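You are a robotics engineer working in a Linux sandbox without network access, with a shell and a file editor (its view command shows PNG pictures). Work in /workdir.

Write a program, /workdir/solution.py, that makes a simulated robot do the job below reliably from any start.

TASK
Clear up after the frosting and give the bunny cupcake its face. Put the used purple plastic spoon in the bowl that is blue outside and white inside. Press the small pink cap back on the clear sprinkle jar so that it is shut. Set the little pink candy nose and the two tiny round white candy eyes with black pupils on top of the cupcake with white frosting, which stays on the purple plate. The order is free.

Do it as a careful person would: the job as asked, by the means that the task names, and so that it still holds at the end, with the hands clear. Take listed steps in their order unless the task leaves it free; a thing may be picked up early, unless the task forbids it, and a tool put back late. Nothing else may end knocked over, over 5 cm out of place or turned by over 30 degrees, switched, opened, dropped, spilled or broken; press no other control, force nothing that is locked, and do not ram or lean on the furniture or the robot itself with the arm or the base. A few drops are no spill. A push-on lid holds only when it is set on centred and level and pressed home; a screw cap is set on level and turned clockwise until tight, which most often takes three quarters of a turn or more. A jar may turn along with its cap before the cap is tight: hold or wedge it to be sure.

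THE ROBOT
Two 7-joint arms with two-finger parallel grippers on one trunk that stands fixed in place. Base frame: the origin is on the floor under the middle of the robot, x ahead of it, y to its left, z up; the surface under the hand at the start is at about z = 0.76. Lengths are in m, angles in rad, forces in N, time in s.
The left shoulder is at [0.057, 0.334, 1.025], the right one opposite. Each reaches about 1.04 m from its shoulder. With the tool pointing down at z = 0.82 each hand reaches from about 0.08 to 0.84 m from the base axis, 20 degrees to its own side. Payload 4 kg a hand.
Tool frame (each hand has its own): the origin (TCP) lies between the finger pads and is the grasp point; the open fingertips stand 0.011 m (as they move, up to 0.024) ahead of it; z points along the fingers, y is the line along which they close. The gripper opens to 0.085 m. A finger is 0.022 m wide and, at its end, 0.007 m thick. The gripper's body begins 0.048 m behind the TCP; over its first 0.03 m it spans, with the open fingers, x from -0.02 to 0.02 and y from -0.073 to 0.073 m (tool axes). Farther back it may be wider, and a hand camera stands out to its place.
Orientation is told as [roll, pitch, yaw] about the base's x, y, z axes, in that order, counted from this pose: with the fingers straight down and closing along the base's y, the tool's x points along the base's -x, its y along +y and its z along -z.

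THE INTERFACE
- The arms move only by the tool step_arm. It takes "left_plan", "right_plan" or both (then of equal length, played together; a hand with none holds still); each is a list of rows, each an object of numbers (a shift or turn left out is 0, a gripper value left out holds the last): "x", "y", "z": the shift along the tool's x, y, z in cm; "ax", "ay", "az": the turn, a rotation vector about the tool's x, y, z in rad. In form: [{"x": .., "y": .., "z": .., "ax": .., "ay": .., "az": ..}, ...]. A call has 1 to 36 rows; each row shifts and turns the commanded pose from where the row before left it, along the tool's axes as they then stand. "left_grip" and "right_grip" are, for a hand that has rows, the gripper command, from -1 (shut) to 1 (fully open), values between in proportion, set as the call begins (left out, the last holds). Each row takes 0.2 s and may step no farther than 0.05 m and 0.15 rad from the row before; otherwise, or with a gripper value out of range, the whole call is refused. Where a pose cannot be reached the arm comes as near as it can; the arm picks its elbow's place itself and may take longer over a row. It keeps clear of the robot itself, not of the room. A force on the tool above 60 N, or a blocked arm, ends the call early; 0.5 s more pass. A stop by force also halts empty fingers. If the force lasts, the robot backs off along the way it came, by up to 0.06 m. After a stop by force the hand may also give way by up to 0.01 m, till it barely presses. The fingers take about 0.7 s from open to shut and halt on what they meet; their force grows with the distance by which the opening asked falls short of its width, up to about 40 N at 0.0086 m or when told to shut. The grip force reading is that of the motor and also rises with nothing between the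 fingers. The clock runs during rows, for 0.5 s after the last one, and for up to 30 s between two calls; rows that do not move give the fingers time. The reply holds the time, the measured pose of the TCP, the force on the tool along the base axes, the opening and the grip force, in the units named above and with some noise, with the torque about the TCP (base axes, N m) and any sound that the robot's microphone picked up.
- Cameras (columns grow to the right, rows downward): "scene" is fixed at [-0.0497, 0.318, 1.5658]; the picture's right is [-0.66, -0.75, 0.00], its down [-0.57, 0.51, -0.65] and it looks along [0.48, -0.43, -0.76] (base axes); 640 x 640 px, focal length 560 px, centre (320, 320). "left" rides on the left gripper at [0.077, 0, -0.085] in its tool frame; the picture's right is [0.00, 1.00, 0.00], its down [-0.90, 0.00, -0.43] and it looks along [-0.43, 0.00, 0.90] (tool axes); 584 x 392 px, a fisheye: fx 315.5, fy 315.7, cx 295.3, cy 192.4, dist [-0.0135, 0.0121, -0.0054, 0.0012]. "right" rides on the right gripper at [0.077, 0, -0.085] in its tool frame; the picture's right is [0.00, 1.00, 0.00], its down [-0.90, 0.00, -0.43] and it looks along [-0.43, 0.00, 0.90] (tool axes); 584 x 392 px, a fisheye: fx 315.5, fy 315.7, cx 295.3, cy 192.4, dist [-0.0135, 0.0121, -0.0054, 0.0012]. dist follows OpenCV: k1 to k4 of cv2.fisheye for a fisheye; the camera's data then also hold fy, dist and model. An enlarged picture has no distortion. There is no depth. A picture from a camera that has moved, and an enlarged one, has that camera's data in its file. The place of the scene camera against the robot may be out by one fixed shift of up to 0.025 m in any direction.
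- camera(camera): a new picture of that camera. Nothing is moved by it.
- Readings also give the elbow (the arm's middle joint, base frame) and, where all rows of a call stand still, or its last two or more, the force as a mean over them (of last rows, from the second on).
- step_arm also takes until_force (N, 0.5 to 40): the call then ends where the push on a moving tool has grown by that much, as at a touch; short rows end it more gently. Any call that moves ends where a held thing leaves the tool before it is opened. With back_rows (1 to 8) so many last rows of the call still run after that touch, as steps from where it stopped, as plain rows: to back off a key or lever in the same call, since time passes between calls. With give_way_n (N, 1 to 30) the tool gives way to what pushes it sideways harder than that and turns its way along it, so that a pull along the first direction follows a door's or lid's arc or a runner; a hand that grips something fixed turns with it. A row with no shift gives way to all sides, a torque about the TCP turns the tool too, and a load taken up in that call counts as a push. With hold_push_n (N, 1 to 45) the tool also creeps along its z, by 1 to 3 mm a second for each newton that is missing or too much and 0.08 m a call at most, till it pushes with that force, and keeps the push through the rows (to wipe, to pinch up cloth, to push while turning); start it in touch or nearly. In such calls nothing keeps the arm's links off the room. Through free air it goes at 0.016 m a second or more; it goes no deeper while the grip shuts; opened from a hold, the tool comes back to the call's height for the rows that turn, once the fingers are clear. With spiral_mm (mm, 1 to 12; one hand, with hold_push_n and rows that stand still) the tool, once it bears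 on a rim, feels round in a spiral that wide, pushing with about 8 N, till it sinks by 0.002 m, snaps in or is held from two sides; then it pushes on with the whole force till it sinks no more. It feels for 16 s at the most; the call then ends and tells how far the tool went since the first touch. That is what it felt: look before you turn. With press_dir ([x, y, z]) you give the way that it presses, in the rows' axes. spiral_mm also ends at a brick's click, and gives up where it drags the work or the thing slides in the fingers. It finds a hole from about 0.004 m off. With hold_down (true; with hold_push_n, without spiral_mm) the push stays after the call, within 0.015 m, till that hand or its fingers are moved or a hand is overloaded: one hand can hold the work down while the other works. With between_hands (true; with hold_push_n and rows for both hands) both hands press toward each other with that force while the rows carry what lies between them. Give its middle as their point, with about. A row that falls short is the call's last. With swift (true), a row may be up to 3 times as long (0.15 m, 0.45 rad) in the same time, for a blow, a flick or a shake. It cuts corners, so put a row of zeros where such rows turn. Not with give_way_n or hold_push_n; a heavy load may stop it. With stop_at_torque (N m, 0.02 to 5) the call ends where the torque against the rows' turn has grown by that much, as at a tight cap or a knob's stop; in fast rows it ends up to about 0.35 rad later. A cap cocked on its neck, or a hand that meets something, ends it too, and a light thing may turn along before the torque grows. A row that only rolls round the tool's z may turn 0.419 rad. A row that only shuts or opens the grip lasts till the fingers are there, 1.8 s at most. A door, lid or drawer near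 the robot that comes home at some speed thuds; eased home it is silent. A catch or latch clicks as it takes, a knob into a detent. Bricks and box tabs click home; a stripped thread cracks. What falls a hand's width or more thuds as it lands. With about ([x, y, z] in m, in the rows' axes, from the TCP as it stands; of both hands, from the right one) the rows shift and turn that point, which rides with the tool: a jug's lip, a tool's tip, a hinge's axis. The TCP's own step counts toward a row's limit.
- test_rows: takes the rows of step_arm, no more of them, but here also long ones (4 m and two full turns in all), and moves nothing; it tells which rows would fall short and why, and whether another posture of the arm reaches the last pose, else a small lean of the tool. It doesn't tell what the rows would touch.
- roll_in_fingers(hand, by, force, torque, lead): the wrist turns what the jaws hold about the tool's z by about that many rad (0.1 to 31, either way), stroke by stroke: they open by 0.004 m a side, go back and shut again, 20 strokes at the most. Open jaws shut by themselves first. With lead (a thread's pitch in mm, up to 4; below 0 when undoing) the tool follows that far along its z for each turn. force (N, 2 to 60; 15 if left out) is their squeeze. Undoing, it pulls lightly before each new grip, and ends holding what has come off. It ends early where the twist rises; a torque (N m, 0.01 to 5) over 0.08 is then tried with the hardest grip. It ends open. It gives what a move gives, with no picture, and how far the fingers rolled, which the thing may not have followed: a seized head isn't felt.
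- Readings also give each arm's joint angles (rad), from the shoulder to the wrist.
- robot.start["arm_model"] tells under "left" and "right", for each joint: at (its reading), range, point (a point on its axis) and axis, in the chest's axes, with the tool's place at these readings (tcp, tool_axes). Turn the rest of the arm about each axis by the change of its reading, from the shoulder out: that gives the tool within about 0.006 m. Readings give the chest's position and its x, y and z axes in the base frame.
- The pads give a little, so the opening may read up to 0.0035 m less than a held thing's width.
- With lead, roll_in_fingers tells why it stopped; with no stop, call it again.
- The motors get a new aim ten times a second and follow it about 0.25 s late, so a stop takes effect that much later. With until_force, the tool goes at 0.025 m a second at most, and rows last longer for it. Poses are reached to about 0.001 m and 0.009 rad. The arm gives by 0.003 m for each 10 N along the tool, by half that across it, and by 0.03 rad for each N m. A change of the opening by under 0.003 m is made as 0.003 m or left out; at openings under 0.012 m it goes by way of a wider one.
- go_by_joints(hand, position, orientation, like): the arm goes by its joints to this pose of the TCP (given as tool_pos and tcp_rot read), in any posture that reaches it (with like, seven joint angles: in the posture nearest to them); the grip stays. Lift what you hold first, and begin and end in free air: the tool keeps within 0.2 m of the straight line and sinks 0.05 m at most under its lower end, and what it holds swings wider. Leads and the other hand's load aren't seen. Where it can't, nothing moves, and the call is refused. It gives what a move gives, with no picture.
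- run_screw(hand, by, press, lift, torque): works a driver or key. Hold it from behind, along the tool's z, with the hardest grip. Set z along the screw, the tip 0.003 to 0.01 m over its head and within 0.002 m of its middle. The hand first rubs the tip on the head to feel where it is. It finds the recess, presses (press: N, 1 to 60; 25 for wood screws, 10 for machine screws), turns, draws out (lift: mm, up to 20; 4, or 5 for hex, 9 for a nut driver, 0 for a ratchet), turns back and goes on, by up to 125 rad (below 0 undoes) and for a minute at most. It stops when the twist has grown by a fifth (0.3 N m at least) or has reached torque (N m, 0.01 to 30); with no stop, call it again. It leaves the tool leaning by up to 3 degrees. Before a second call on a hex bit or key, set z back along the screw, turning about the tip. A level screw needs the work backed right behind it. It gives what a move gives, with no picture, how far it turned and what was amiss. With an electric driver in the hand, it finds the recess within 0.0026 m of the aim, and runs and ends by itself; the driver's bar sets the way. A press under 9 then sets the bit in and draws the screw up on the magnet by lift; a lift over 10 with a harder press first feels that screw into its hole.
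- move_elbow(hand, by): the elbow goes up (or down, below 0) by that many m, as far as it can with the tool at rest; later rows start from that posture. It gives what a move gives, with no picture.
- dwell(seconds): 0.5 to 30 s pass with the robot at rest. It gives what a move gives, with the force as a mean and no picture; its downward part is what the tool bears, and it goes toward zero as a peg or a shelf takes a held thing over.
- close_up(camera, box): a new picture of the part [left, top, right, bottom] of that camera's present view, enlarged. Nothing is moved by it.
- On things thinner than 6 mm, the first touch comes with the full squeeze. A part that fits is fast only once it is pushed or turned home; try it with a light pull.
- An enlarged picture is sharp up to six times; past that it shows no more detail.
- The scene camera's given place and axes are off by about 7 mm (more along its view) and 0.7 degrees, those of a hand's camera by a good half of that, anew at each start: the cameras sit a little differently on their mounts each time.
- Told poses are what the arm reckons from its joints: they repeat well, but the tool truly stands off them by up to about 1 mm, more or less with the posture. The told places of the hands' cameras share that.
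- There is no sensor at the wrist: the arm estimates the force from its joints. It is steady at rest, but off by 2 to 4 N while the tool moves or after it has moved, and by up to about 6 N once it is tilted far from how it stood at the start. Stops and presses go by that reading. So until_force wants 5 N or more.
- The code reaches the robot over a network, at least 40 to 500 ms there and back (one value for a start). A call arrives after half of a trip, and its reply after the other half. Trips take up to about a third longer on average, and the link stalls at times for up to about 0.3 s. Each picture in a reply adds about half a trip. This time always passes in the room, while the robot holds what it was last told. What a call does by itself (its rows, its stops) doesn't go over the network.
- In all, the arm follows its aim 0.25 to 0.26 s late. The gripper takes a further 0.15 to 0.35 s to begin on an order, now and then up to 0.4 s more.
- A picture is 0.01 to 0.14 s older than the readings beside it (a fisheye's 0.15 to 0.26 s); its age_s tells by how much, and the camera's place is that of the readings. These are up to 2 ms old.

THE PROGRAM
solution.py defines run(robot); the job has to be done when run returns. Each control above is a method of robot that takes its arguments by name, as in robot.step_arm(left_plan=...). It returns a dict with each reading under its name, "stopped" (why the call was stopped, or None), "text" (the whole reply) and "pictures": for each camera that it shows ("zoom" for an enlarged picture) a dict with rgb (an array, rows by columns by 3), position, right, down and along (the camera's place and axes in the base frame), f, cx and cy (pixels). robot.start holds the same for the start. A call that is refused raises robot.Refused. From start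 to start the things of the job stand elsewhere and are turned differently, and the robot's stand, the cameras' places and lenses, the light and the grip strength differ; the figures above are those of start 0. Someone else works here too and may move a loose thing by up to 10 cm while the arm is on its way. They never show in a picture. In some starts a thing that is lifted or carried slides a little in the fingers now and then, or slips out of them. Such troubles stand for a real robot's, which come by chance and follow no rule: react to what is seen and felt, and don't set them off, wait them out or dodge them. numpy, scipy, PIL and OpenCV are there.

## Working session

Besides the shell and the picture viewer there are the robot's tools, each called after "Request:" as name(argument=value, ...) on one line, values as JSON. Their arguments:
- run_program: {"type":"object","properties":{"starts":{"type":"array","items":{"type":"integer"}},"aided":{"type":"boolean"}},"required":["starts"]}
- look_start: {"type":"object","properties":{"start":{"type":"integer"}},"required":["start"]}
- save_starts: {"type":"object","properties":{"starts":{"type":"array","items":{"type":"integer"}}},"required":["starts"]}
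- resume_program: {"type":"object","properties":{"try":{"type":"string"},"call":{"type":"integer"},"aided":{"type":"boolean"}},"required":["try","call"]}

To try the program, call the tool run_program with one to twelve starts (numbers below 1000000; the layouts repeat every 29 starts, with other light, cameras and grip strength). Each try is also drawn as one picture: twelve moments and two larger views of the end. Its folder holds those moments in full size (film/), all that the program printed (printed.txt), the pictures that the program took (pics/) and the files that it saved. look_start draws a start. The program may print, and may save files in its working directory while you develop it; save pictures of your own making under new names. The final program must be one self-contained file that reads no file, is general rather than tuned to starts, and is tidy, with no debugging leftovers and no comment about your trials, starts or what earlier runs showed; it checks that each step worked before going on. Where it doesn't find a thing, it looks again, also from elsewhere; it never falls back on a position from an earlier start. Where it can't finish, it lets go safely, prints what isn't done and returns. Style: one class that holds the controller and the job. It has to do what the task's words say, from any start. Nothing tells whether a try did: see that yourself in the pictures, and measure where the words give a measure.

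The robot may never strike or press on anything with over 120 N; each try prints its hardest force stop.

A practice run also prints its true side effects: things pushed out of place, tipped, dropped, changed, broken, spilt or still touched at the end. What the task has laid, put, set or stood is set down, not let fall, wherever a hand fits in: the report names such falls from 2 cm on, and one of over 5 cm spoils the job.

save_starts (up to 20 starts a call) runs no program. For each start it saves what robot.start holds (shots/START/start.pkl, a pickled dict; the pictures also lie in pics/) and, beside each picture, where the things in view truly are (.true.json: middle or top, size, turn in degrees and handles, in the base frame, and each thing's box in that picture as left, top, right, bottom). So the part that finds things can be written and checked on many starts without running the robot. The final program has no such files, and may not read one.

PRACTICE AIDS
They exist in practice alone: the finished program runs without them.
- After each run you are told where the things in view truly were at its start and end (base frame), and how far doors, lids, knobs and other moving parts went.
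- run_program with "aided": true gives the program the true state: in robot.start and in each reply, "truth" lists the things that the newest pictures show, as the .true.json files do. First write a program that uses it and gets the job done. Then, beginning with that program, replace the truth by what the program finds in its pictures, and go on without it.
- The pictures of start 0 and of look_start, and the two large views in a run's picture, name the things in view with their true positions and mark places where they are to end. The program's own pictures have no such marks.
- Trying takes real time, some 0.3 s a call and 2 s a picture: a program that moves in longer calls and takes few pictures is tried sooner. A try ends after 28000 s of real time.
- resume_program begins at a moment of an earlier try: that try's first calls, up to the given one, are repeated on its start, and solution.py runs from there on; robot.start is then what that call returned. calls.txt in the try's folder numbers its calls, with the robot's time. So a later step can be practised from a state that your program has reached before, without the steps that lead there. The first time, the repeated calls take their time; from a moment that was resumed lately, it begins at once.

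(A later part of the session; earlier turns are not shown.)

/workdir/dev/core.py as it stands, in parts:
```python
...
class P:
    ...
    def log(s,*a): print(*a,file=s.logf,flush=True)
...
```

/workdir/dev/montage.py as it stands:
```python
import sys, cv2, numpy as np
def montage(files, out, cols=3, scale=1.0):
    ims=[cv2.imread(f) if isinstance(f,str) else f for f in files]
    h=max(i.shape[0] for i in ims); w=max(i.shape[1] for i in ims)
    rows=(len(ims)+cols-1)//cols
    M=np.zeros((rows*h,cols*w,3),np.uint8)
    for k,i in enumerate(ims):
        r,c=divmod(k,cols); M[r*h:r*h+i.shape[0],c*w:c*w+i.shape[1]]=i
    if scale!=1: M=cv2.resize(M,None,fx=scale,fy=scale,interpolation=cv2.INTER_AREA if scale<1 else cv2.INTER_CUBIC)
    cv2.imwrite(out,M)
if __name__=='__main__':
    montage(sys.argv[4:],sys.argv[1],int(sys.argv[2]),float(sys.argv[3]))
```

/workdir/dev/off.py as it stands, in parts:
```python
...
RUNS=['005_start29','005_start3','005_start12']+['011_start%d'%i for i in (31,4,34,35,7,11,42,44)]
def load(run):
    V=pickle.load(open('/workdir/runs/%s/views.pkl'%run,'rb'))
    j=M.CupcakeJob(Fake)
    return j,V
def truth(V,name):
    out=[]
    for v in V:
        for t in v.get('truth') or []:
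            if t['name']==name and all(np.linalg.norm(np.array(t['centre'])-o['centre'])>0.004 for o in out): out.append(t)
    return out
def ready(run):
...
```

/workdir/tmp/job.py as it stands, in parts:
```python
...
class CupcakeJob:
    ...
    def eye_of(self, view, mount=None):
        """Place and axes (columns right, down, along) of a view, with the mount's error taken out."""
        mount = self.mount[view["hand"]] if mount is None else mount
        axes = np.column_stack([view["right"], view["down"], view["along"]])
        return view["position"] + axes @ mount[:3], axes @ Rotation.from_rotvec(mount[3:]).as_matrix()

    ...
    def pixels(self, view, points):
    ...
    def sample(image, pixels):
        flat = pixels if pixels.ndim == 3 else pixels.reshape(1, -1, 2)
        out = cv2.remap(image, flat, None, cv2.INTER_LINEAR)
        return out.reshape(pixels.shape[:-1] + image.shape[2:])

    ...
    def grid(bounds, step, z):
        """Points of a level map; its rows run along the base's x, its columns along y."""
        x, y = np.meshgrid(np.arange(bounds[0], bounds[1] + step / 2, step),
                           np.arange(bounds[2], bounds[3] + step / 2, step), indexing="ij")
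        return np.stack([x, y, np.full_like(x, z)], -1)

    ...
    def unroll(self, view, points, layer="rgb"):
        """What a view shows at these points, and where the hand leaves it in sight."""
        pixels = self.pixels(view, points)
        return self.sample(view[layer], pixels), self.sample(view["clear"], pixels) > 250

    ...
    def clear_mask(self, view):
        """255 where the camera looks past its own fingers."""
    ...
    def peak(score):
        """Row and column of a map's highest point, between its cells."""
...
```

View /workdir/tmp/m1.png

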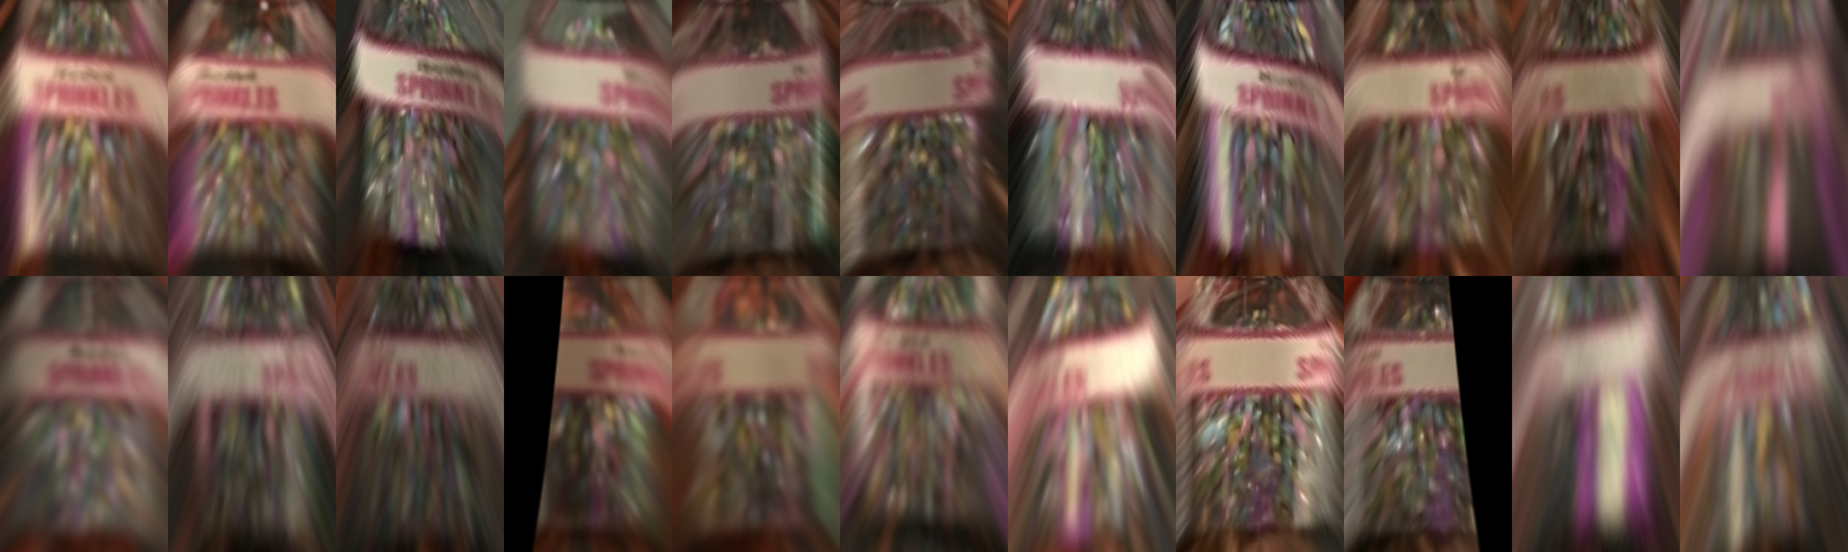

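```bash
cd /workdir/dev && cat > t_lab.py <<'E'
from off import *
j,V=load('007_start29'); j.mount=pickle.load(open('/workdir/tmp/cal.pkl','rb'))['005_start29']
un=[]
for i,c in ((2,(0.346,0.171)),(7,(0.346,0.171)),(12,(0.347,0.171)),(3,(0.346,0.171))):
  for R in (0.025,0.026):
    v=V[i]; v['clear']=j.clear_mask(v); c=np.array(c)
    e=j.eye_of(v)[0]; a0=np.arctan2(*(e[:2]-c)[[1,0]])
    z,a=np.meshgrid(np.arange(0.87,0.755,-0.00025),a0+np.arange(-1.3,1.3,0.01),indexing='ij')
    im=j.unroll(v,np.stack([c[0]+R*np.cos(a),c[1]+R*np.sin(a),z],-1))[0][...,::-1].copy()
    for zz in np.arange(0.76,0.87,0.01): r=int((0.87-zz)/0.00025); im[r,:12]=(0,255,0)
    un.append(im)
    p=np.median(im[:,110:150].astype(float),1); rose=(p[:,0]-p[:,1])/p.sum(1)
    print(i,R,[round(z[k,0],4) for k in range(1,len(rose)) if (rose[k]>0.02)!=(rose[k-1]>0.02) and 0.81<z[k,0]<0.856])
montage(un,'/workdir/tmp/m1.png',8,0.9)
E
python t_lab.py | sed 's/np.float64//g'
```

```text
2 0.025 []
2 0.026 []
7 0.025 [(0.844), (0.841)]
7 0.026 [(0.8465), (0.8438)]
12 0.025 [(0.8443), (0.8415)]
12 0.026 [(0.847), (0.8445)]
3 0.025 []
3 0.026 []/workdir/dev/t_lab.py:12: RuntimeWarning: invalid value encountered in divide
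  p=np.median(im[:,110:150].astype(float),1); rose=(p[:,0]-p[:,1])/p.sum(1)
```

View /workdir/tmp/m1.png

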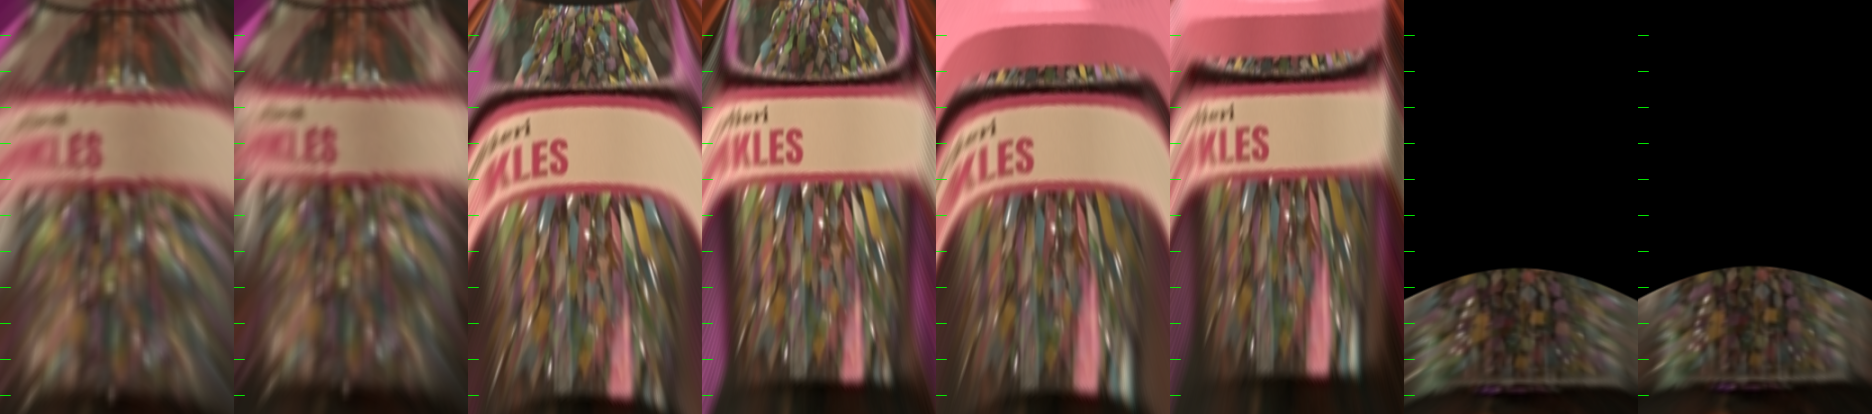

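```bash
cd /workdir/dev && python - <<'E' 2>&1 | sed 's/np.float64//g'
import pickle,numpy as np,glob,json
np.set_printoptions(precision=4,suppress=True,linewidth=200)
s=pickle.load(open('../shots/0/start.pkl','rb'))
print([k for k in s]); m=s['arm_model']['left']; print(type(m), m.keys() if hasattr(m,'keys') else '')
print(m)
for i in range(19):
    s=pickle.load(open('../shots/%d/start.pkl'%i,'rb'))
    T={}
    for f in glob.glob('../shots/%d/pics/*.true.json'%i):
        d=json.load(open(f)); d=d if isinstance(d,list) else d.get('things',d)
        for t in d:
            L=T.setdefault(t['name'],[])
            if all(np.linalg.norm(np.array(t['centre'])-o)>0.004 for o in L): L.append(np.array(t['centre']))
    out=[]
    for n in ('candy eye','candy nose','sprinkle jar'):
        for c in T.get(n,[]):
            r=min(np.hypot(c[0]-0.057,c[1]-sy) for sy in (0.334,-0.334))
            b=np.linalg.norm((c-T['cereal bowl'][0])[:2])-0.075 if 'cereal bowl' in T else 9
            out.append('%s r%.3f b%.3f'%(n[-4:],r,b))
    print(i,s['chest position'],np.round(s['chest axes'][0],3),out)
E
```

```text
['stopped', 'text', 'time_s', 'left_tool_pos', 'left_tcp_rot', 'left_force', 'left_ft_torque', 'left_width', 'left_grasp_force', 'left_joint angles', 'left_elbow', 'right_tool_pos', 'right_tcp_rot', 'right_force', 'right_ft_torque', 'right_width', 'right_grasp_force', 'right_joint angles', 'right_elbow', 'chest position', 'chest axes', 'pictures', 'arm_model']
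<class 'dict'> dict_keys(['at', 'range', 'point', 'axis', 'slides', 'tcp', 'tool_axes'])
{'at': [-0.63216, 0.52657, -1.29416, 1.43012, 0.5051, 1.55474, 2.51188], 'range': [[-3.05433, 3.05433], [-2.19911, 2.19911], [-3.05433, 3.05433], [0.03491, 2.53073], [-3.05433, 3.05433], [-2.04204, 2.04204], [-3.05433, 3.05433]], 'point': [[0.06, 0.33, -0.1284], [0.0568, 0.3343, 0.0], [0.1383, 0.402, 0.1819], [0.2204, 0.4599, 0.3669], [0.3856, 0.3327, 0.3669], [0.4712, 0.2702, 0.3653], [0.4713, 0.27, 0.1979]], 'axis': [[0.0, 0.0, -1.0], [-0.591, 0.8067, 0.0], [0.4054, 0.297, 0.8646], [0.5095, 0.7119, -0.4834], [0.8084, -0.5885, -0.0146], [0.5886, 0.8085, 0.0005], [0.0015, -0.0004, -1.0]], 'slides': [False, False, False, False, False, False, False], 'tcp': [0.4715, 0.27, 0.0558], 'tool_axes': [[-1.0, -0.0004, -0.0015], [-0.0004, 1.0, -0.0004], [0.0015, -0.0004, -1.0]]}
0 [0.0001, -0.0001, 1.0246] [1. 0. 0.] ['nose r0.544 b0.247', ' jar r0.332 b0.289']
1 [0.0001, 0.0001, 1.0248] [1. 0. 0.] [' eye r0.673 b0.379', ' eye r0.653 b0.230', 'nose r0.566 b0.328', ' jar r0.448 b0.267']
2 [-0.0001, -0.0001, 1.0247] [1. 0. 0.] ['nose r0.338 b0.114', ' jar r0.345 b0.461']
3 [0.0002, 0.0001, 1.0249] [1. 0. 0.] [' eye r0.501 b0.066', 'nose r0.721 b0.206', ' jar r0.405 b0.336']
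4 [0.0001, -0.0001, 1.0247] [1. 0. 0.] [' eye r0.527 b0.370', ' eye r0.637 b0.263', 'nose r0.571 b0.339', ' jar r0.595 b0.401']
5 [0.0001, 0.0001, 1.0247] [1. 0. 0.] [' eye r0.347 b0.287', 'nose r0.594 b0.150', ' jar r0.417 b0.476']
6 [-0.0003, -0.0001, 1.0247] [1. 0. 0.] ['nose r0.492 b0.107', ' jar r0.570 b0.428']
7 [-0.0, -0.0001, 1.0248] [1. 0. 0.] ['nose r0.525 b0.155', ' jar r0.669 b0.432']
8 [0.0, -0.0, 1.0249] [1. 0. 0.] [' eye r0.653 b0.301', ' eye r0.451 b0.333', 'nose r0.494 b0.280', ' jar r0.488 b0.437']
9 [-0.0, 0.0002, 1.0249] [1. 0. 0.] [' eye r0.683 b0.413', 'nose r0.644 b0.210', ' jar r0.470 b0.412']
10 [0.0, 0.0, 1.0248] [1. 0. 0.] [' eye r0.676 b0.463', ' eye r0.532 b0.353', 'nose r0.594 b0.378', ' jar r0.579 b0.461']
11 [-0.0002, -0.0, 1.0248] [1. 0. 0.] [' eye r0.696 b0.280', ' eye r0.523 b0.127', 'nose r0.609 b0.157', ' jar r0.566 b0.300']
12 [0.0, -0.0, 1.0248] [1. 0. 0.] [' eye r0.442 b0.053', 'nose r0.563 b0.191', ' jar r0.728 b0.516']
13 [0.0, -0.0, 1.0249] [1. 0. 0.] [' eye r0.599 b0.359', ' eye r0.600 b0.385', 'nose r0.565 b0.096', ' jar r0.733 b0.318']
14 [0.0002, -0.0001, 1.0248] [1. 0. 0.] ['nose r0.534 b0.097', ' jar r0.457 b0.459']
15 [0.0, -0.0002, 1.0248] [1. 0. 0.] ['nose r0.696 b0.319', ' jar r0.558 b0.417']
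16 [-0.0, -0.0001, 1.0248] [1. 0. 0.] [' eye r0.715 b0.226', ' eye r0.651 b0.377', 'nose r0.571 b0.270', ' jar r0.699 b0.322']
17 [-0.0001, 0.0001, 1.0247] [1. 0. 0.] ['nose r0.589 b0.266', ' jar r0.540 b0.340']
18 [-0.0002, 0.0001, 1.0248] [1. 0. 0.] [' eye r0.713 b0.202', ' eye r0.564 b0.123', 'nose r0.662 b0.149', ' jar r0.631 b0.296']
```

```bash
cd /workdir/dev && grep -E "TRUTH (after|rel)" ../runs/007_start29/log.txt | cut -c1-220; cat > t_crop.py <<'E'
from off import *
ims=[]
for run in RUNS:
    j,S,V=ready(run)
    c=np.array(truth(V,'sprinkle jar')[0]['centre'])
    ok=[v for v in S if j.unroll(v,c[None])[1][0]]
    ok.sort(key=lambda v:np.linalg.norm(j.eye_of(v)[0]-c))
    row=[]
    for v in ok[:5]:
        u=j.pixels(v,c[None])[0]; row.append(cv2.resize(cv2.getRectSubPix(v['rgb'],(110,110),tuple(map(float,u)))[...,::-1],(165,165)))
    while len(row)<5: row.append(np.zeros((165,165,3),np.uint8))
    for name,n in (('candy nose',3),('candy eye',3)):
        c=np.array(truth(V,name)[0]['centre'])
        ok=[v for v in S if j.unroll(v,c[None])[1][0]]
        ok.sort(key=lambda v:np.linalg.norm(j.eye_of(v)[0]-c))
        for k in (0,1,3):
            v=ok[min(k,len(ok)-1)]; u=j.pixels(v,c[None])[0]; row.append(cv2.resize(cv2.getRectSubPix(v['rgb'],(41,41),tuple(map(float,u)))[...,::-1],(165,165),interpolation=cv2.INTER_NEAREST))
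    ims+=row
    print(run,[(t['size'],t['yaw']) for t in truth(V,'frosted cupcake')],len(truth(V,'candy eye')))
montage(ims,'/workdir/tmp/m1.png',11,1)
E
python t_crop.py
```

```text
   TRUTH rel {'name': 'candy nose', 'centre': [0.378, 0.02, 0.811], 'size': [0.012, 0.012, 0.005], 'yaw': -180.0, 'tilt': 15, 'foot_top_z': [0.807, 0.815]}
   TRUTH after {'name': 'candy nose', 'centre': [0.378, 0.02, 0.811], 'size': [0.012, 0.012, 0.005], 'yaw': -180.0, 'tilt': 15, 'foot_top_z': [0.807, 0.815]}
   TRUTH after {'name': 'frosted cupcake', 'centre': [0.355, 0.019, 0.789], 'top_z': 0.811}
   TRUTH rel {'name': 'candy eye', 'centre': [0.474, 0.25, 0.762], 'size': [0.009, 0.009, 0.004], 'yaw': 178.0, 'tilt': 0, 'foot_top_z': [0.76, 0.764]}
   TRUTH rel {'name': 'candy eye', 'centre': [0.541, 0.056, 0.762], 'size': [0.009, 0.009, 0.004], 'yaw': -127.0, 'tilt': 0, 'foot_top_z': [0.76, 0.764]}
   TRUTH after {'name': 'candy eye', 'centre': [0.474, 0.25, 0.762], 'size': [0.009, 0.009, 0.004], 'yaw': 178.0, 'tilt': 0, 'foot_top_z': [0.76, 0.764]}
   TRUTH after {'name': 'candy eye', 'centre': [0.541, 0.056, 0.762], 'size': [0.009, 0.009, 0.004], 'yaw': -127.0, 'tilt': 0, 'foot_top_z': [0.76, 0.764]}
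   TRUTH after {'name': 'frosted cupcake', 'centre': [0.355, 0.019, 0.789], 'top_z': 0.811}
   TRUTH rel {'name': 'candy eye', 'centre': [0.474, 0.25, 0.762], 'size': [0.009, 0.009, 0.004], 'yaw': 178.0, 'tilt': 0, 'foot_top_z': [0.76, 0.764]}
   TRUTH rel {'name': 'candy eye', 'centre': [0.542, 0.054, 0.762], 'size': [0.009, 0.009, 0.004], 'yaw': -133.0, 'tilt': 0, 'foot_top_z': [0.76, 0.764]}
   TRUTH after {'name': 'candy eye', 'centre': [0.474, 0.25, 0.762], 'size': [0.009, 0.009, 0.004], 'yaw': 178.0, 'tilt': 0, 'foot_top_z': [0.76, 0.764]}
   TRUTH after {'name': 'candy eye', 'centre': [0.542, 0.054, 0.762], 'size': [0.009, 0.009, 0.004], 'yaw': -133.0, 'tilt': 0, 'foot_top_z': [0.76, 0.764]}
   TRUTH after {'name': 'frosted cupcake', 'centre': [0.355, 0.019, 0.789], 'top_z': 0.811}
   TRUTH after {'name': 'plastic spoon', 'centre': [0.51, -0.166, 0.811], 'size': [0.145, 0.032, 0.012], 'yaw': 63.0, 'tilt': 24, 'foot_top_z': [0.776, 0.846]}
   TRUTH after {'name': 'cereal bowl', 'centre': [0.518, -0.15, 0.794], 'size': [0.15, 0.148, 0.068], 'yaw': 90.0, 'tilt': 0, 'foot_top_z': [0.76, 0.828]}Traceback (most recent call last):
  File "/workdir/dev/t_crop.py", line 19, in <module>
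    print(run,[(t['size'],t['yaw']) for t in truth(V,'frosted cupcake')],len(truth(V,'candy eye')))
                ~^^^^^^^^
KeyError: 'size'
```

View /workdir/tmp/m1.png

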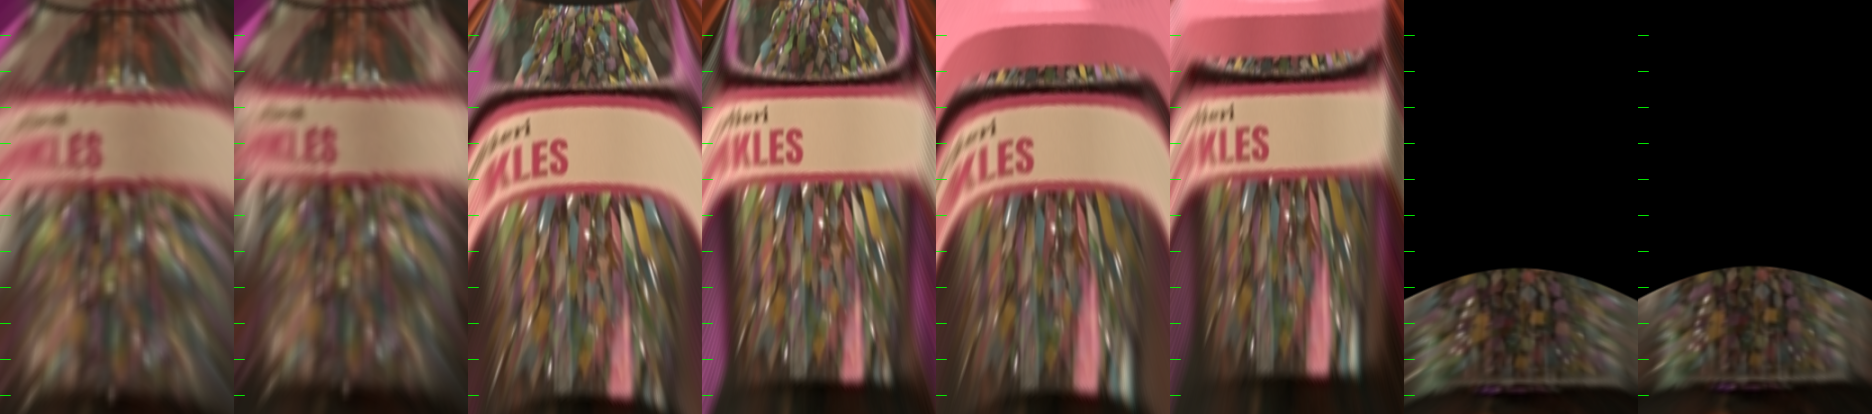

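```bash
cd /workdir/dev && sed -i "s/\[(t\['size'\],t\['yaw'\]) for t/[t['centre'] for t/" t_crop.py && python t_crop.py
```

```text
005_start29 [[0.355, 0.019, 0.789]] 2
005_start3 [[0.402, -0.124, 0.789]] 2
005_start12 [[0.352, -0.075, 0.789]] 2
011_start31 [[0.397, -0.081, 0.789]] 2
011_start4 [[0.381, -0.031, 0.789]] 2
011_start34 [[0.352, 0.063, 0.789]] 2
011_start35 [[0.352, -0.107, 0.789]] 2
011_start7 [[0.352, 0.045, 0.789]] 2
011_start11 [[0.352, -0.16, 0.789]] 2
011_start42 [[0.356, -0.081, 0.789]] 2
011_start44 [[0.352, -0.103, 0.789]] 2
```

View /workdir/tmp/m1.png

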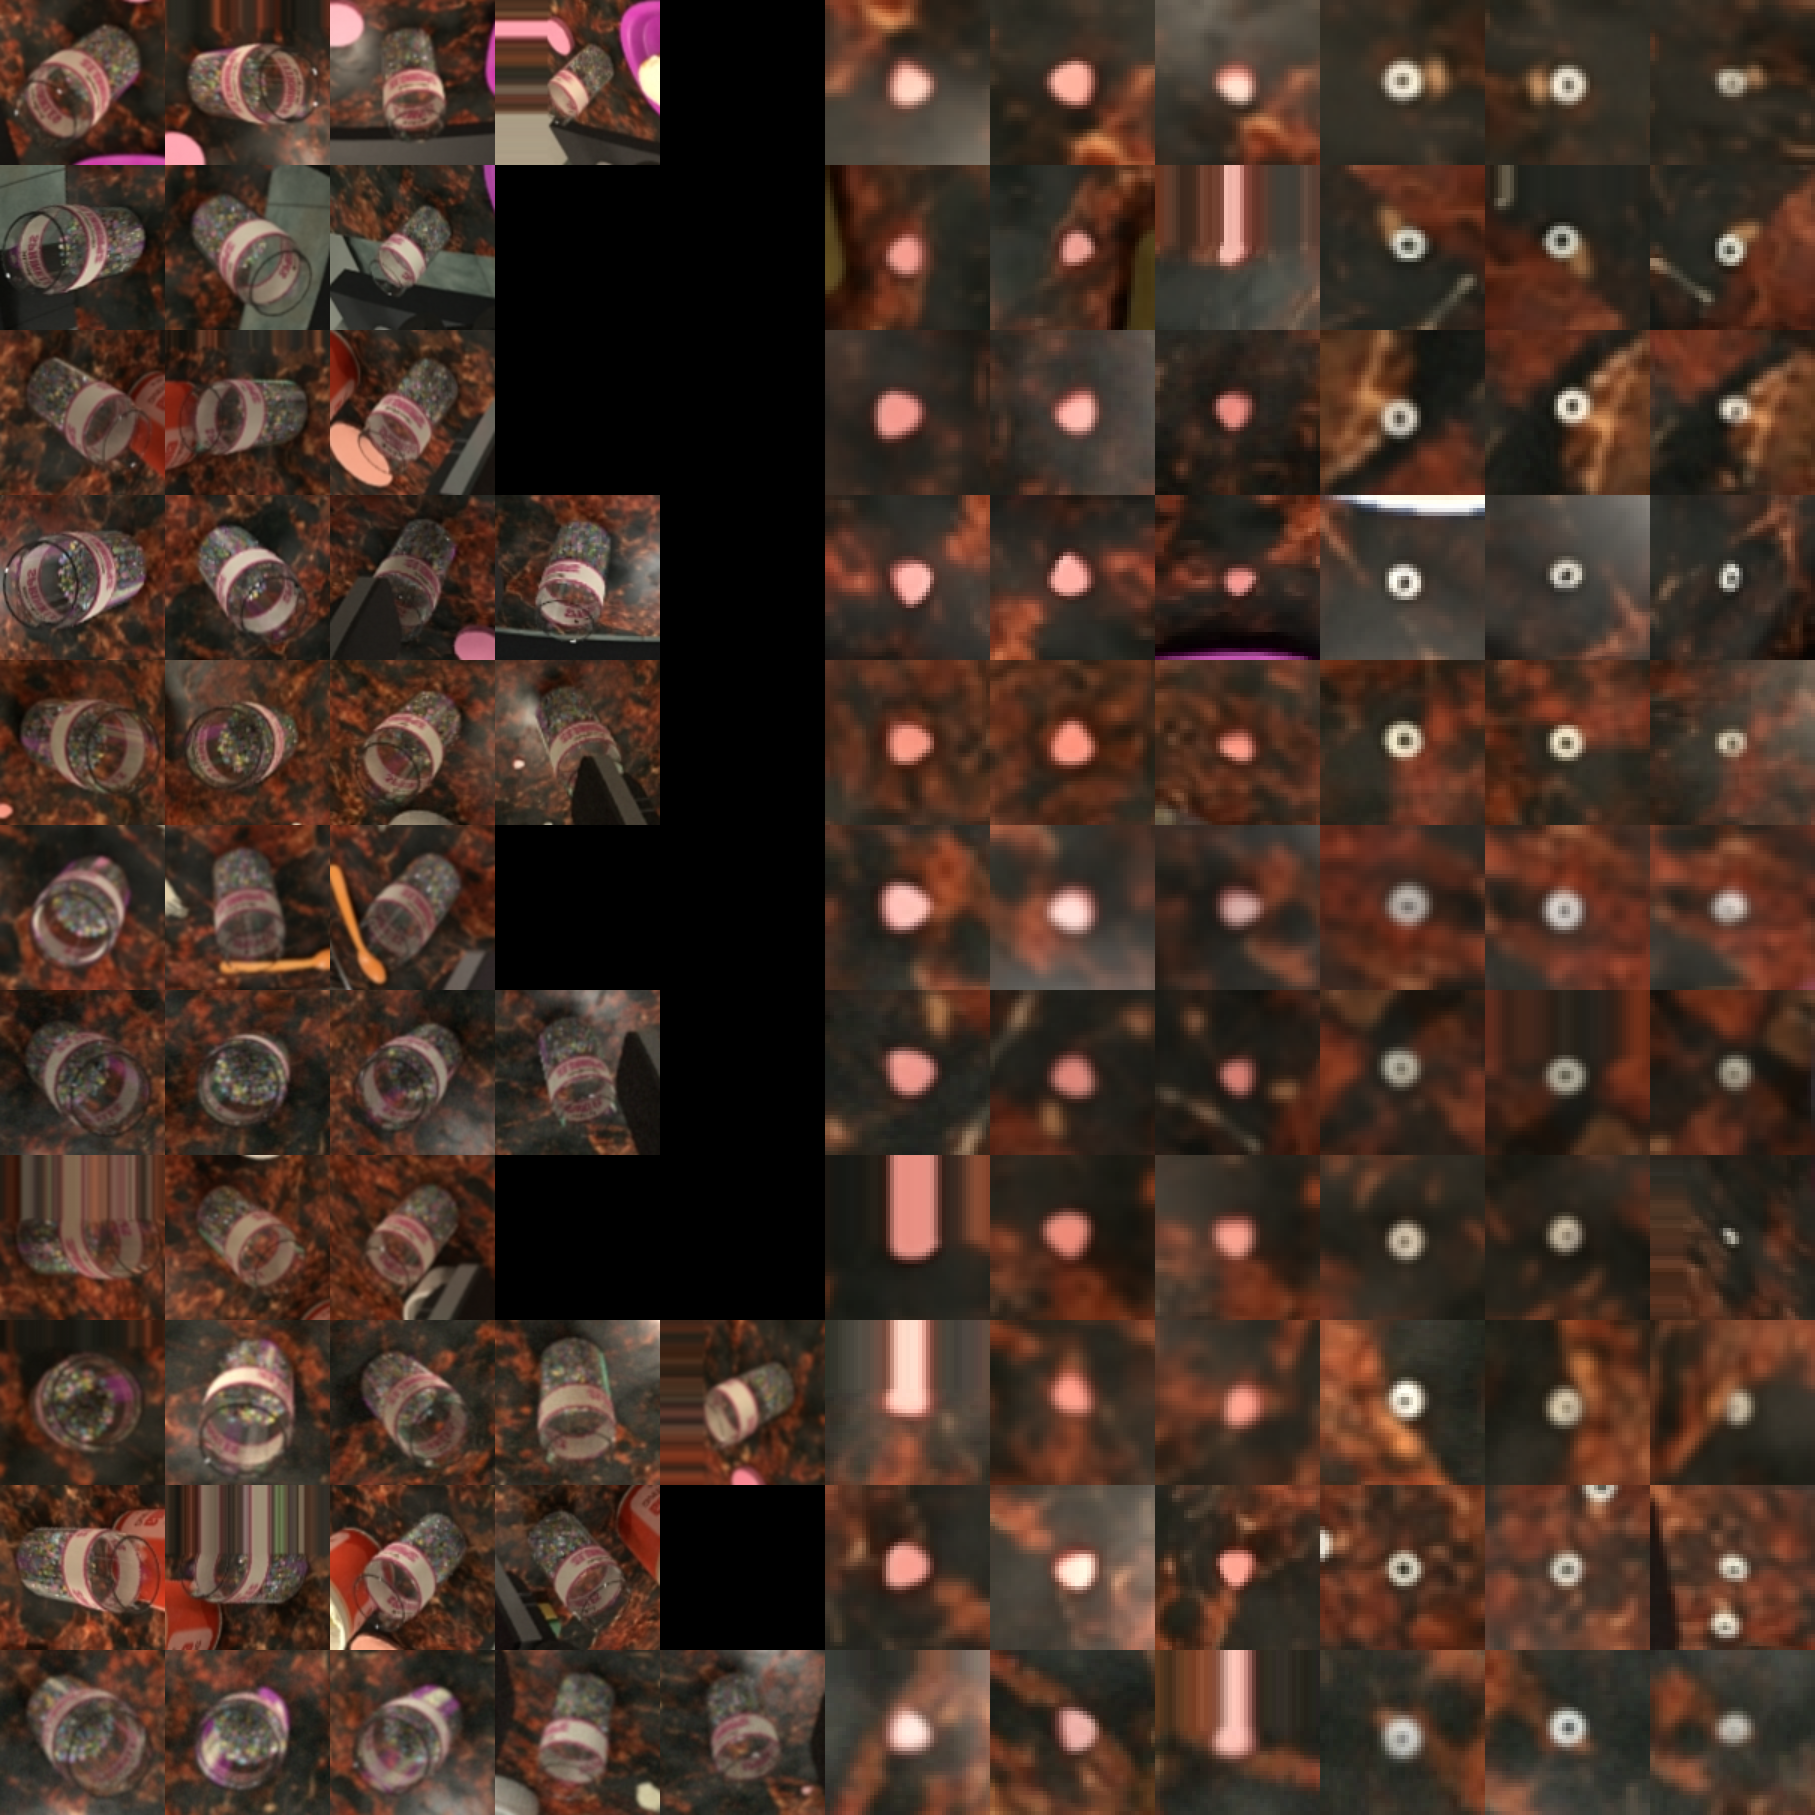

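```bash
cd /workdir/src && cat > 00_head.py <<'E'
"""Shut the sprinkle jar, give the cupcake its face and put the spoon in the bowl."""
import cv2
import numpy as np
from scipy import ndimage
from scipy.optimize import least_squares
from scipy.spatial.transform import Rotation

PI = np.pi
UP = np.array([0.0, 0.0, 1.0])
HANDS = ("left", "right")
SIDE = {"left": 1.0, "right": -1.0}
TABLE = 0.76
AREA = (0.16, 0.96, -0.76, 0.64)

# Radius and height of the things, in metres; the cupcake's height is with its plate.
SIZE = {"cap": (0.027, 0.010), "jar": (0.0262, 0.104), "bowl": (0.075, 0.068), "cupcake": (0.038, 0.051),
        "nose": (0.006, 0.005), "eye": (0.0045, 0.004), "spoon": (0.0725, 0.012)}
LABEL = (0.0615, 0.084)


class CupcakeJob:
    def __init__(self, robot):
        self.robot = robot
        self.state = robot.start
        self.mount = {hand: np.zeros(6) for hand in HANDS}
        self.views = []
E
cat > 20_find.py <<'E'

    # ---------------------------------------------------------------- finding things

    def prepare(self, view):
        """Adds to a view the layers by which things are told apart."""
        rgb = cv2.GaussianBlur(view["rgb"].astype(np.float32) / 255, (0, 0), 0.6 if "dist" in view else 1.0)
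        hue, sat, val = cv2.split(cv2.cvtColor(rgb, cv2.COLOR_RGB2HSV))
        red, green, blue = cv2.split(rgb)

        def tone(low, high, least, most=1.0, dim=0.15):
            return ((hue - low) % 360 < high - low) & (sat >= least) & (sat <= most) & (val > dim)

        def spread(a, b):
            return cv2.blur(a * b, (7, 7)) - cv2.blur(a, (7, 7)) * cv2.blur(b, (7, 7))

        warm, cool = red - green, (red + green) / 2 - blue
        ww, cc, wc = spread(warm, warm), spread(cool, cool), spread(warm, cool)
        colours = (ww + cc) / 2 - np.sqrt((ww - cc) ** 2 / 4 + wc ** 2)
        layers = {"pale": rgb.min(-1), "green": green, "red": red,
                  "rose": (blue - green) / (red + green + blue + 0.1),
                  "sprinkles": np.sqrt(np.maximum(colours, 0)) / (cv2.blur(val, (7, 7)) + 0.2),
                  "white": tone(18, 110, 0, 0.45, 0.38) | tone(0, 360, 0, 0.16, 0.45),
                  "pink": tone(-31, 3, 0.17, 0.68, 0.3), "violet": tone(-105, -58, 0.28),
                  "plate": tone(-57, -30, 0.4), "blue": tone(195, 245, 0.35, dim=0.1)}
        rough = spread(val, val) > 0.012 ** 2
        table = tone(0, 360, 0, 0.33, -1) & (val < 0.4) | (val < 0.1)
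        table |= tone(-8, 42, 0.25, dim=0) & (val < 0.8) & (rough | (val < 0.3)) & (layers["pale"] < 0.3)
        layers["table"] = cv2.morphologyEx(table.astype(np.uint8), cv2.MORPH_OPEN, np.ones((3, 3), np.uint8))
        view.update({name: layer.astype(np.float32) for name, layer in layers.items()})
        view["clear"] = self.clear_mask(view)
        return view

    @staticmethod
    def ring(inner, outer, step):
        span = np.arange(-int(outer / step), int(outer / step) + 1) * step
        radius = np.hypot(span[:, None], span[None])
        return ((radius >= inner) & (radius <= outer)).astype(np.uint8)

    def ring_mean(self, image, inner, outer, step):
        kernel = self.ring(inner, outer, step).astype(np.float32)
        return cv2.filter2D(image, -1, kernel / kernel.sum(), borderType=cv2.BORDER_CONSTANT)

    def fuse(self, views, layer, points):
        """Mean of a layer over the views that see each point, near views counting most; and where any does."""
        total, weight = np.zeros((2,) + points.shape[:-1], np.float32)
        for view in views:
            value, seen = self.unroll(view, points, layer)
            share = seen / np.linalg.norm(points - self.eye_of(view)[0], axis=-1) ** 3
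            total += value * share
            weight += share
        return total / np.maximum(weight, 1e-6), (weight > 0).astype(np.float32)

    def share(self, views, layer, points, *rings):
        """For each ring about each point of a map, how much of it shows a layer."""
        value, seen = self.fuse(views, layer, points)
        step = points[1, 0, 0] - points[0, 0, 0]
        return [self.ring_mean(value, *ring, step) / np.maximum(self.ring_mean(seen, *ring, step), 0.7)
                for ring in rings]

    def score_cap(self, views, points):
        inside, outside = self.share(views, "pink", points, (0, 0.025), (0.032, 0.04))
        return inside - outside

    def score_bowl(self, views, points):
        inside, outside = self.share(views, "white", points, (0.03, 0.072), (0.08, 0.09))
        blue, = self.share(views, "blue", points, (0.06, 0.1))
        return inside - 1.2 * outside + np.minimum(5 * blue, 0.1)

    def score_cupcake(self, views, points):
        inside, outside = self.share(views, "white", points, (0, 0.03), (0.042, 0.05))
        plate, = self.share(views, "plate", points, (0.042, 0.065))
        return (inside - outside) * np.minimum(plate / 0.3, 1)

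    def score_jar(self, views, points):
        """A light label with magenta edges all round an upright tube, and many colours below it."""
        heights = TABLE + np.array([0.02, 0.04, 0.068, 0.078, 0.093])
        total, count = np.zeros((2,) + points.shape[:-1], np.float32)
        for view in views:
            way = self.eye_of(view)[0] - points
            angles = np.arctan2(way[..., 1], way[..., 0])
            wall = np.array([[np.stack([points[..., 0] + SIZE["jar"][0] * np.cos(angles + turn),
                                        points[..., 1] + SIZE["jar"][0] * np.sin(angles + turn),
                                        np.full(angles.shape, z)], -1)
                              for turn in (-0.8, 0, 0.8)] for z in heights])
            pixels = self.pixels(view, wall).reshape(-1, angles.shape[1], 2)
            light, rose, speckle, clear = (
                self.sample(layer, pixels).reshape(wall.shape[:-1]) for layer in
                (np.log(view["pale"] + 0.1), cv2.dilate(view["rose"], np.ones((5, 5))),
                 view["sprinkles"], view["clear"]))
            band = light[2:4].mean((0, 1)) - (light[:2].mean((0, 1)) + light[4].mean(0)) / 2
            score = (np.clip(band / 0.4, 0, 1) * np.clip(np.median(speckle[:2], (0, 1)) / 0.025, 0, 1)
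                     * np.clip(rose[2:4].max(0).mean(0) / 0.03 + 1, 0.3, 1))
            steep = np.hypot(way[..., 0], way[..., 1]) / way[..., 2]
            seen = (clear > 250).all((0, 1)) & (steep > 0.25) & (steep < 1.6)
            total += score * seen
            count += seen
        return total / np.maximum(count, min(len(views), 2))

    def score_candy(self, views, points, kind):
        """A light spot of a candy's size, white for an eye and reddish for the nose."""
        step = points[1, 0, 0] - points[0, 0, 0]
        radius = SIZE[kind][0]
        scores = []
        for view in views:
            pale, seen = self.unroll(view, points, "pale")
            spot = self.ring_mean(pale, 0, radius - 0.0005, step)
            rim = self.ring(radius + 0.004, radius + 0.0055, step)
            tint = 1 - spot / (self.ring_mean(self.unroll(view, points, "red")[0], 0, radius - 0.0005, step) + 0.01)
            suits = (0.45 - tint) / 0.15 if kind == "eye" else np.minimum(tint - 0.1, 0.7 - tint) / 0.12
            lift = spot - (cv2.dilate(pale, rim) + 2 * self.ring_mean(pale, radius + 0.003, radius + 0.0055, step)) / 3
            scores.append(np.clip(lift / 0.35, 0, 1.3) * np.clip(suits, 0, 1) * cv2.erode(seen.astype(np.uint8), rim))
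        return np.sort(scores, 0)[-3:].mean(0)

    def spoons(self, views, points):
        """Long violet shapes, each as its middle and the way from its handle to its head."""
        step = points[1, 0, 0] - points[0, 0, 0]
        mask = (self.fuse(views, "violet", points)[0] > 0.4).astype(np.uint8)
        labels, count = ndimage.label(cv2.morphologyEx(mask, cv2.MORPH_CLOSE, self.ring(0, 0.008, step)))
        found = []
        for label in 1 + np.argsort(-ndimage.sum(mask, labels, range(1, count + 1)))[:3]:
            body = points[labels == label]
            if len(body) * step ** 2 < 0.0008:
                continue
            way = np.linalg.svd(body - body.mean(0), full_matrices=False)[2][0]
            along = (body - body.mean(0)) @ way
            across = (body - body.mean(0)) @ np.cross(UP, way)
            low, high = along.min(), along.max()
            if 0.115 < high - low < 0.175:
                wide = [np.ptp(across[np.abs(along - end) < 0.04]) for end in (low, high)]
                found.append((body.mean(0) + way * (low + high) / 2, way * np.sign(wide[1] - wide[0] + 1e-9)))
        return found

    def spot(self, kind, views, bounds=AREA, floor=TABLE):
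        """Likely places of a thing in these views, the likeliest first."""
        step, z, least = {"cap": (0.002, 0.006, 0.55), "bowl": (0.003, 0.068, 0.6), "jar": (0.004, 0.07, 0.25),
                          "cupcake": (0.002, 0.042, 0.5), "spoon": (0.002, 0.005, 0),
                          "nose": (0.0012, 0.003, 0.3), "eye": (0.0012, 0.002, 0.3)}[kind]
        points = self.grid(bounds, step, floor + z)
        if kind == "spoon":
            return [middle for middle, _ in self.spoons(views, points)]
        if kind in ("nose", "eye"):
            score = self.score_candy(views, points, kind)
        else:
            score = getattr(self, "score_" + kind)(views, points)
        found = []
        self.scores = []
        while len(found) < 4 and score.max() > least * 0.3:
            self.scores.append(round(float(score.max()), 2))
            found.append(points[0, 0] + np.append(self.peak(score) * step, 0))
            score[np.linalg.norm(points - found[-1], axis=-1) < 1.5 * SIZE[kind][0]] = 0
        return found
E
cd ../dev && cat > t_det.py <<'E'
from off import *
NAMES={'cap':'jar cap','jar':'sprinkle jar','bowl':'cereal bowl','cupcake':'frosted cupcake','nose':'candy nose','eye':'candy eye','spoon':'plastic spoon'}
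kinds=sys.argv[1:] or list(NAMES)
D={run:ready(run) for run in RUNS}
for kind in kinds:
    print(kind)
    for run in RUNS:
        j,S,V=D[run]; T=np.array([t['centre'] for t in truth(V,NAMES[kind])]); j.scores=[0]*4
        t=time.time(); f=j.spot(kind,S)
        print('  ',run,'%.1fs'%(time.time()-t),['%.2f:%s'%(s,np.round((T[np.argmin(np.linalg.norm(T-p,axis=1))]-p)[:2]*1000).astype(int)) for p,s in zip(f,j.scores)])
E
python t_det.py
```

```text
cap
   005_start29 0.3s ['0.99:[ 1 -1]']
   005_start3 0.3s ['0.99:[ 1 -2]', '0.45:[ -63 -494]']
   005_start12 0.3s ['0.99:[-1 -1]']
   011_start31 0.3s ['0.99:[ 1 -1]', '0.40:[ -68 -483]']
   011_start4 0.3s ['0.99:[1 0]']
   011_start34 0.3s ['0.99:[0 0]']
   011_start35 0.3s ['0.99:[1 0]']
   011_start7 0.2s ['1.00:[-1  1]']
   011_start11 0.3s ['0.99:[3 1]', '0.54:[ -66 -492]']
   011_start42 0.3s ['0.99:[0 1]', '0.55:[ -59 -495]']
   011_start44 0.3s ['0.99:[ 1 -2]']
jar
   005_start29 1.0s ['0.82:[2 3]', '0.64:[ 18 322]', '0.59:[-50 -73]', '0.40:[-14 167]']
   005_start3 1.0s ['0.88:[ 2 -1]', '0.64:[-97 269]', '0.54:[-71 197]', '0.48:[-107  602]']
   005_start12 1.0s ['0.89:[-3  5]', '0.62:[375 260]', '0.58:[366 333]', '0.55:[277 623]']
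   011_start31 1.0s ['0.94:[ 1 -1]', '0.67:[ 42 -24]', '0.51:[-26 671]', '0.42:[-46 113]']
   011_start4 0.9s ['0.54:[ 89 514]', '0.50:[313 568]', '0.43:[260 313]', '0.41:[255  72]']
   011_start34 1.0s ['0.72:[112 350]', '0.60:[-1  0]', '0.47:[-59 686]', '0.45:[ 53 415]']
   011_start35 0.9s ['0.76:[-1 -1]', '0.47:[170  27]', '0.44:[400  18]', '0.43:[248 711]']
   011_start7 0.9s ['0.51:[307 247]', '0.44:[361 299]', '0.44:[261 627]', '0.38:[-3  1]']
   011_start11 0.9s ['0.60:[120 229]', '0.53:[ 96 629]', '0.44:[ 3 -1]', '0.41:[127 270]']
   011_start42 0.8s ['0.99:[1 1]', '0.70:[458 349]', '0.59:[371 166]', '0.57:[347 -68]']
   011_start44 0.9s ['0.56:[1 0]', '0.50:[210 666]', '0.50:[210 326]', '0.44:[249 295]']
bowl
   005_start29 0.2s ['1.04:[1 0]', '0.64:[-312  478]', '0.63:[ 314 -701]', '0.43:[320 404]']
   005_start3 0.2s ['1.07:[1 0]', '0.46:[ 358 -841]', '0.39:[110 389]', '0.38:[345 322]']
   005_start12 0.2s ['1.06:[ 2 -2]', '0.49:[-571 -435]', '0.35:[  8 417]', '0.27:[-361 -647]']
   011_start31 0.2s ['1.05:[0 0]', '0.65:[-386 -349]', '0.45:[319 360]', '0.45:[188 444]']
   011_start4 0.2s ['1.07:[2 0]', '0.53:[339 360]', '0.42:[-411   -9]', '0.39:[-417  257]']
   011_start34 0.2s ['1.08:[1 0]', '0.68:[ 250 -689]', '0.66:[-337  471]', '0.49:[-455 -345]']
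   011_start35 0.2s ['1.09:[-1  0]', '0.51:[-432 -432]', '0.41:[ 76 413]', '0.26:[-219 -637]']
   011_start7 0.2s ['1.08:[-1 -1]', '0.47:[306 423]', '0.44:[ 282 -659]', '0.38:[-335  476]']
   011_start11 0.2s ['1.04:[2 3]', '0.49:[-430 -427]', '0.39:[ 67 342]', '0.32:[ 338 -841]']
   011_start42 0.2s ['1.07:[-1 -1]', '0.55:[305 324]', '0.49:[-360 -343]', '0.43:[-432  172]']
   011_start44 0.2s ['1.08:[ 2 -2]', '0.44:[-435 -423]', '0.41:[ 283 -806]', '0.40:[307 301]']
cupcake
   005_start29 0.4s ['1.00:[-1  1]', '0.21:[ 69 -76]']
   005_start3 0.4s ['0.99:[0 1]', '0.17:[ 93 -64]']
   005_start12 0.4s ['1.00:[-4  1]', '0.23:[ -9 147]']
   011_start31 0.4s ['1.00:[-1  0]', '0.19:[102 -24]', '0.15:[99 96]']
   011_start4 0.4s ['1.00:[-1  2]', '0.23:[99 -7]']
   011_start34 0.4s ['0.99:[-3  1]', '0.18:[ 63 -74]', '0.15:[ 58 134]']
   011_start35 0.4s ['0.99:[-2  3]']
   011_start7 0.4s ['0.99:[-3  2]']
   011_start11 0.4s ['0.99:[1 4]', '0.15:[ 77 -56]']
   011_start42 0.4s ['1.00:[-3  3]', '0.22:[ 67 115]']
   011_start44 0.4s ['1.00:[-2  0]']
nose
   005_start29 1.1s ['1.26:[ 35 111]', '1.19:[0 0]', '1.06:[ 99 -83]', '0.60:[  72 -236]']
   005_start3 1.3s ['0.95:[ 0 -1]', '0.88:[198  96]', '0.75:[ 188 -157]', '0.57:[ 122 -366]']
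   005_start12 1.1s ['1.03:[  77 -118]', '0.99:[-2 -1]', '0.88:[ 83 110]', '0.49:[ 69 381]']
   011_start31 1.3s ['1.12:[ 1 -1]', '0.66:[-179 -522]', '0.57:[-155  -85]', '0.45:[-68 -68]']
   011_start4 1.2s ['1.00:[ 38 -36]', '0.99:[0 0]', '0.80:[-42  89]', '0.53:[287 525]']
   011_start34 1.1s ['1.30:[ 1 -1]', '1.00:[ 104 -130]', '0.60:[ 206 -135]', '0.57:[  27 -349]']
   011_start35 1.1s ['0.88:[0 0]', '0.81:[-18  52]', '0.56:[ -64 -448]', '0.48:[ -43 -124]']
   011_start7 1.1s ['0.97:[-31 -25]', '0.93:[-1  1]', '0.84:[ 176 -121]', '0.50:[ 63 383]']
   011_start11 1.0s ['1.01:[93  2]', '0.93:[ -43 -117]', '0.90:[1 3]', '0.65:[  79 -431]']
   011_start42 1.3s ['1.09:[-1  0]', '1.02:[ -75 -278]', '0.90:[ -69 -255]', '0.64:[  62 -387]']
   011_start44 1.2s ['1.24:[-1 -1]', '0.63:[94 75]', '0.57:[ 151 -280]', '0.42:[301 196]']
eye
   005_start29 1.1s ['1.30:[ 1 -1]', '1.25:[ 0 -1]', '1.06:[ -35 -111]', '0.54:[ -28 -153]']
   005_start3 1.0s ['1.30:[ 1 -2]', '1.15:[1 0]', '0.53:[ -63 -210]', '0.41:[84 37]']
   005_start12 1.0s ['1.27:[-2 -1]', '1.20:[-1 -2]', '0.72:[-81 115]', '0.45:[ -3 253]']
   011_start31 1.0s ['1.30:[ 0 -1]', '1.30:[ 0 -1]', '1.03:[158  80]', '0.62:[  30 -432]']
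   011_start4 1.1s ['1.28:[0 0]', '1.27:[0 0]', '0.57:[329 436]', '0.53:[352 450]']
   011_start34 1.0s ['1.30:[-1  0]', '1.30:[-103  128]', '1.14:[-1 -1]', '0.65:[-42 471]']
   011_start35 1.0s ['1.30:[0 0]', '1.14:[0 1]', '0.53:[ -20 -320]', '0.35:[ -21 -358]']
   011_start7 1.0s ['1.19:[-1  1]', '1.09:[-1  0]', '0.53:[ 91 409]', '0.51:[113 411]']
   011_start11 0.9s ['1.25:[1 2]', '1.21:[1 3]', '0.60:[ 123 -312]', '0.53:[-92   5]']
   011_start42 1.1s ['1.30:[0 1]', '1.27:[0 0]', '0.97:[ 67 253]', '0.59:[382 438]']
   011_start44 1.0s ['1.30:[ 0 -1]', '1.30:[ 0 -1]', '1.27:[-93 -75]', '0.52:[  61 -354]']
spoon
   005_start29 0.2s ['0.00:[6 4]']
   005_start3 0.2s ['0.00:[2 1]']
   005_start12 0.2s ['0.00:[ 3 -4]']
   011_start31 0.2s ['0.00:[ 2 -1]']
   011_start4 0.2s ['0.00:[-1 -5]']
   011_start34 0.2s ['0.00:[ 1 -1]']
   011_start35 0.2s ['0.00:[0 0]']
   011_start7 0.2s ['0.00:[3 0]']
   011_start11 0.2s ['0.00:[-2  3]']
   011_start42 0.2s ['0.00:[-2  2]']
   011_start44 0.2s ['0.00:[ 3 -2]']
```

```bash
cd /workdir/dev && cat > t_lay.py <<'E'
from off import *
ims=[]
for run in ['011_start4','011_start7','011_start34','011_start44']:
    j,S,V=ready(run)
    c=np.array(truth(V,'sprinkle jar')[0]['centre'])
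    ok=[v for v in S if j.unroll(v,c[None])[1][0]]
    ok.sort(key=lambda v:np.linalg.norm(j.eye_of(v)[0]-c))
    v=ok[1]
    g=lambda a:cv2.cvtColor(np.clip(a*255,0,255).astype(np.uint8),cv2.COLOR_GRAY2BGR)
    ims+=[v['rgb'][...,::-1],g(v['sprinkles']/0.04),g(v['table'])]
montage(ims,'/workdir/tmp/m1.png',3,1)
E
python t_lay.py
```

```text
(no output)
```

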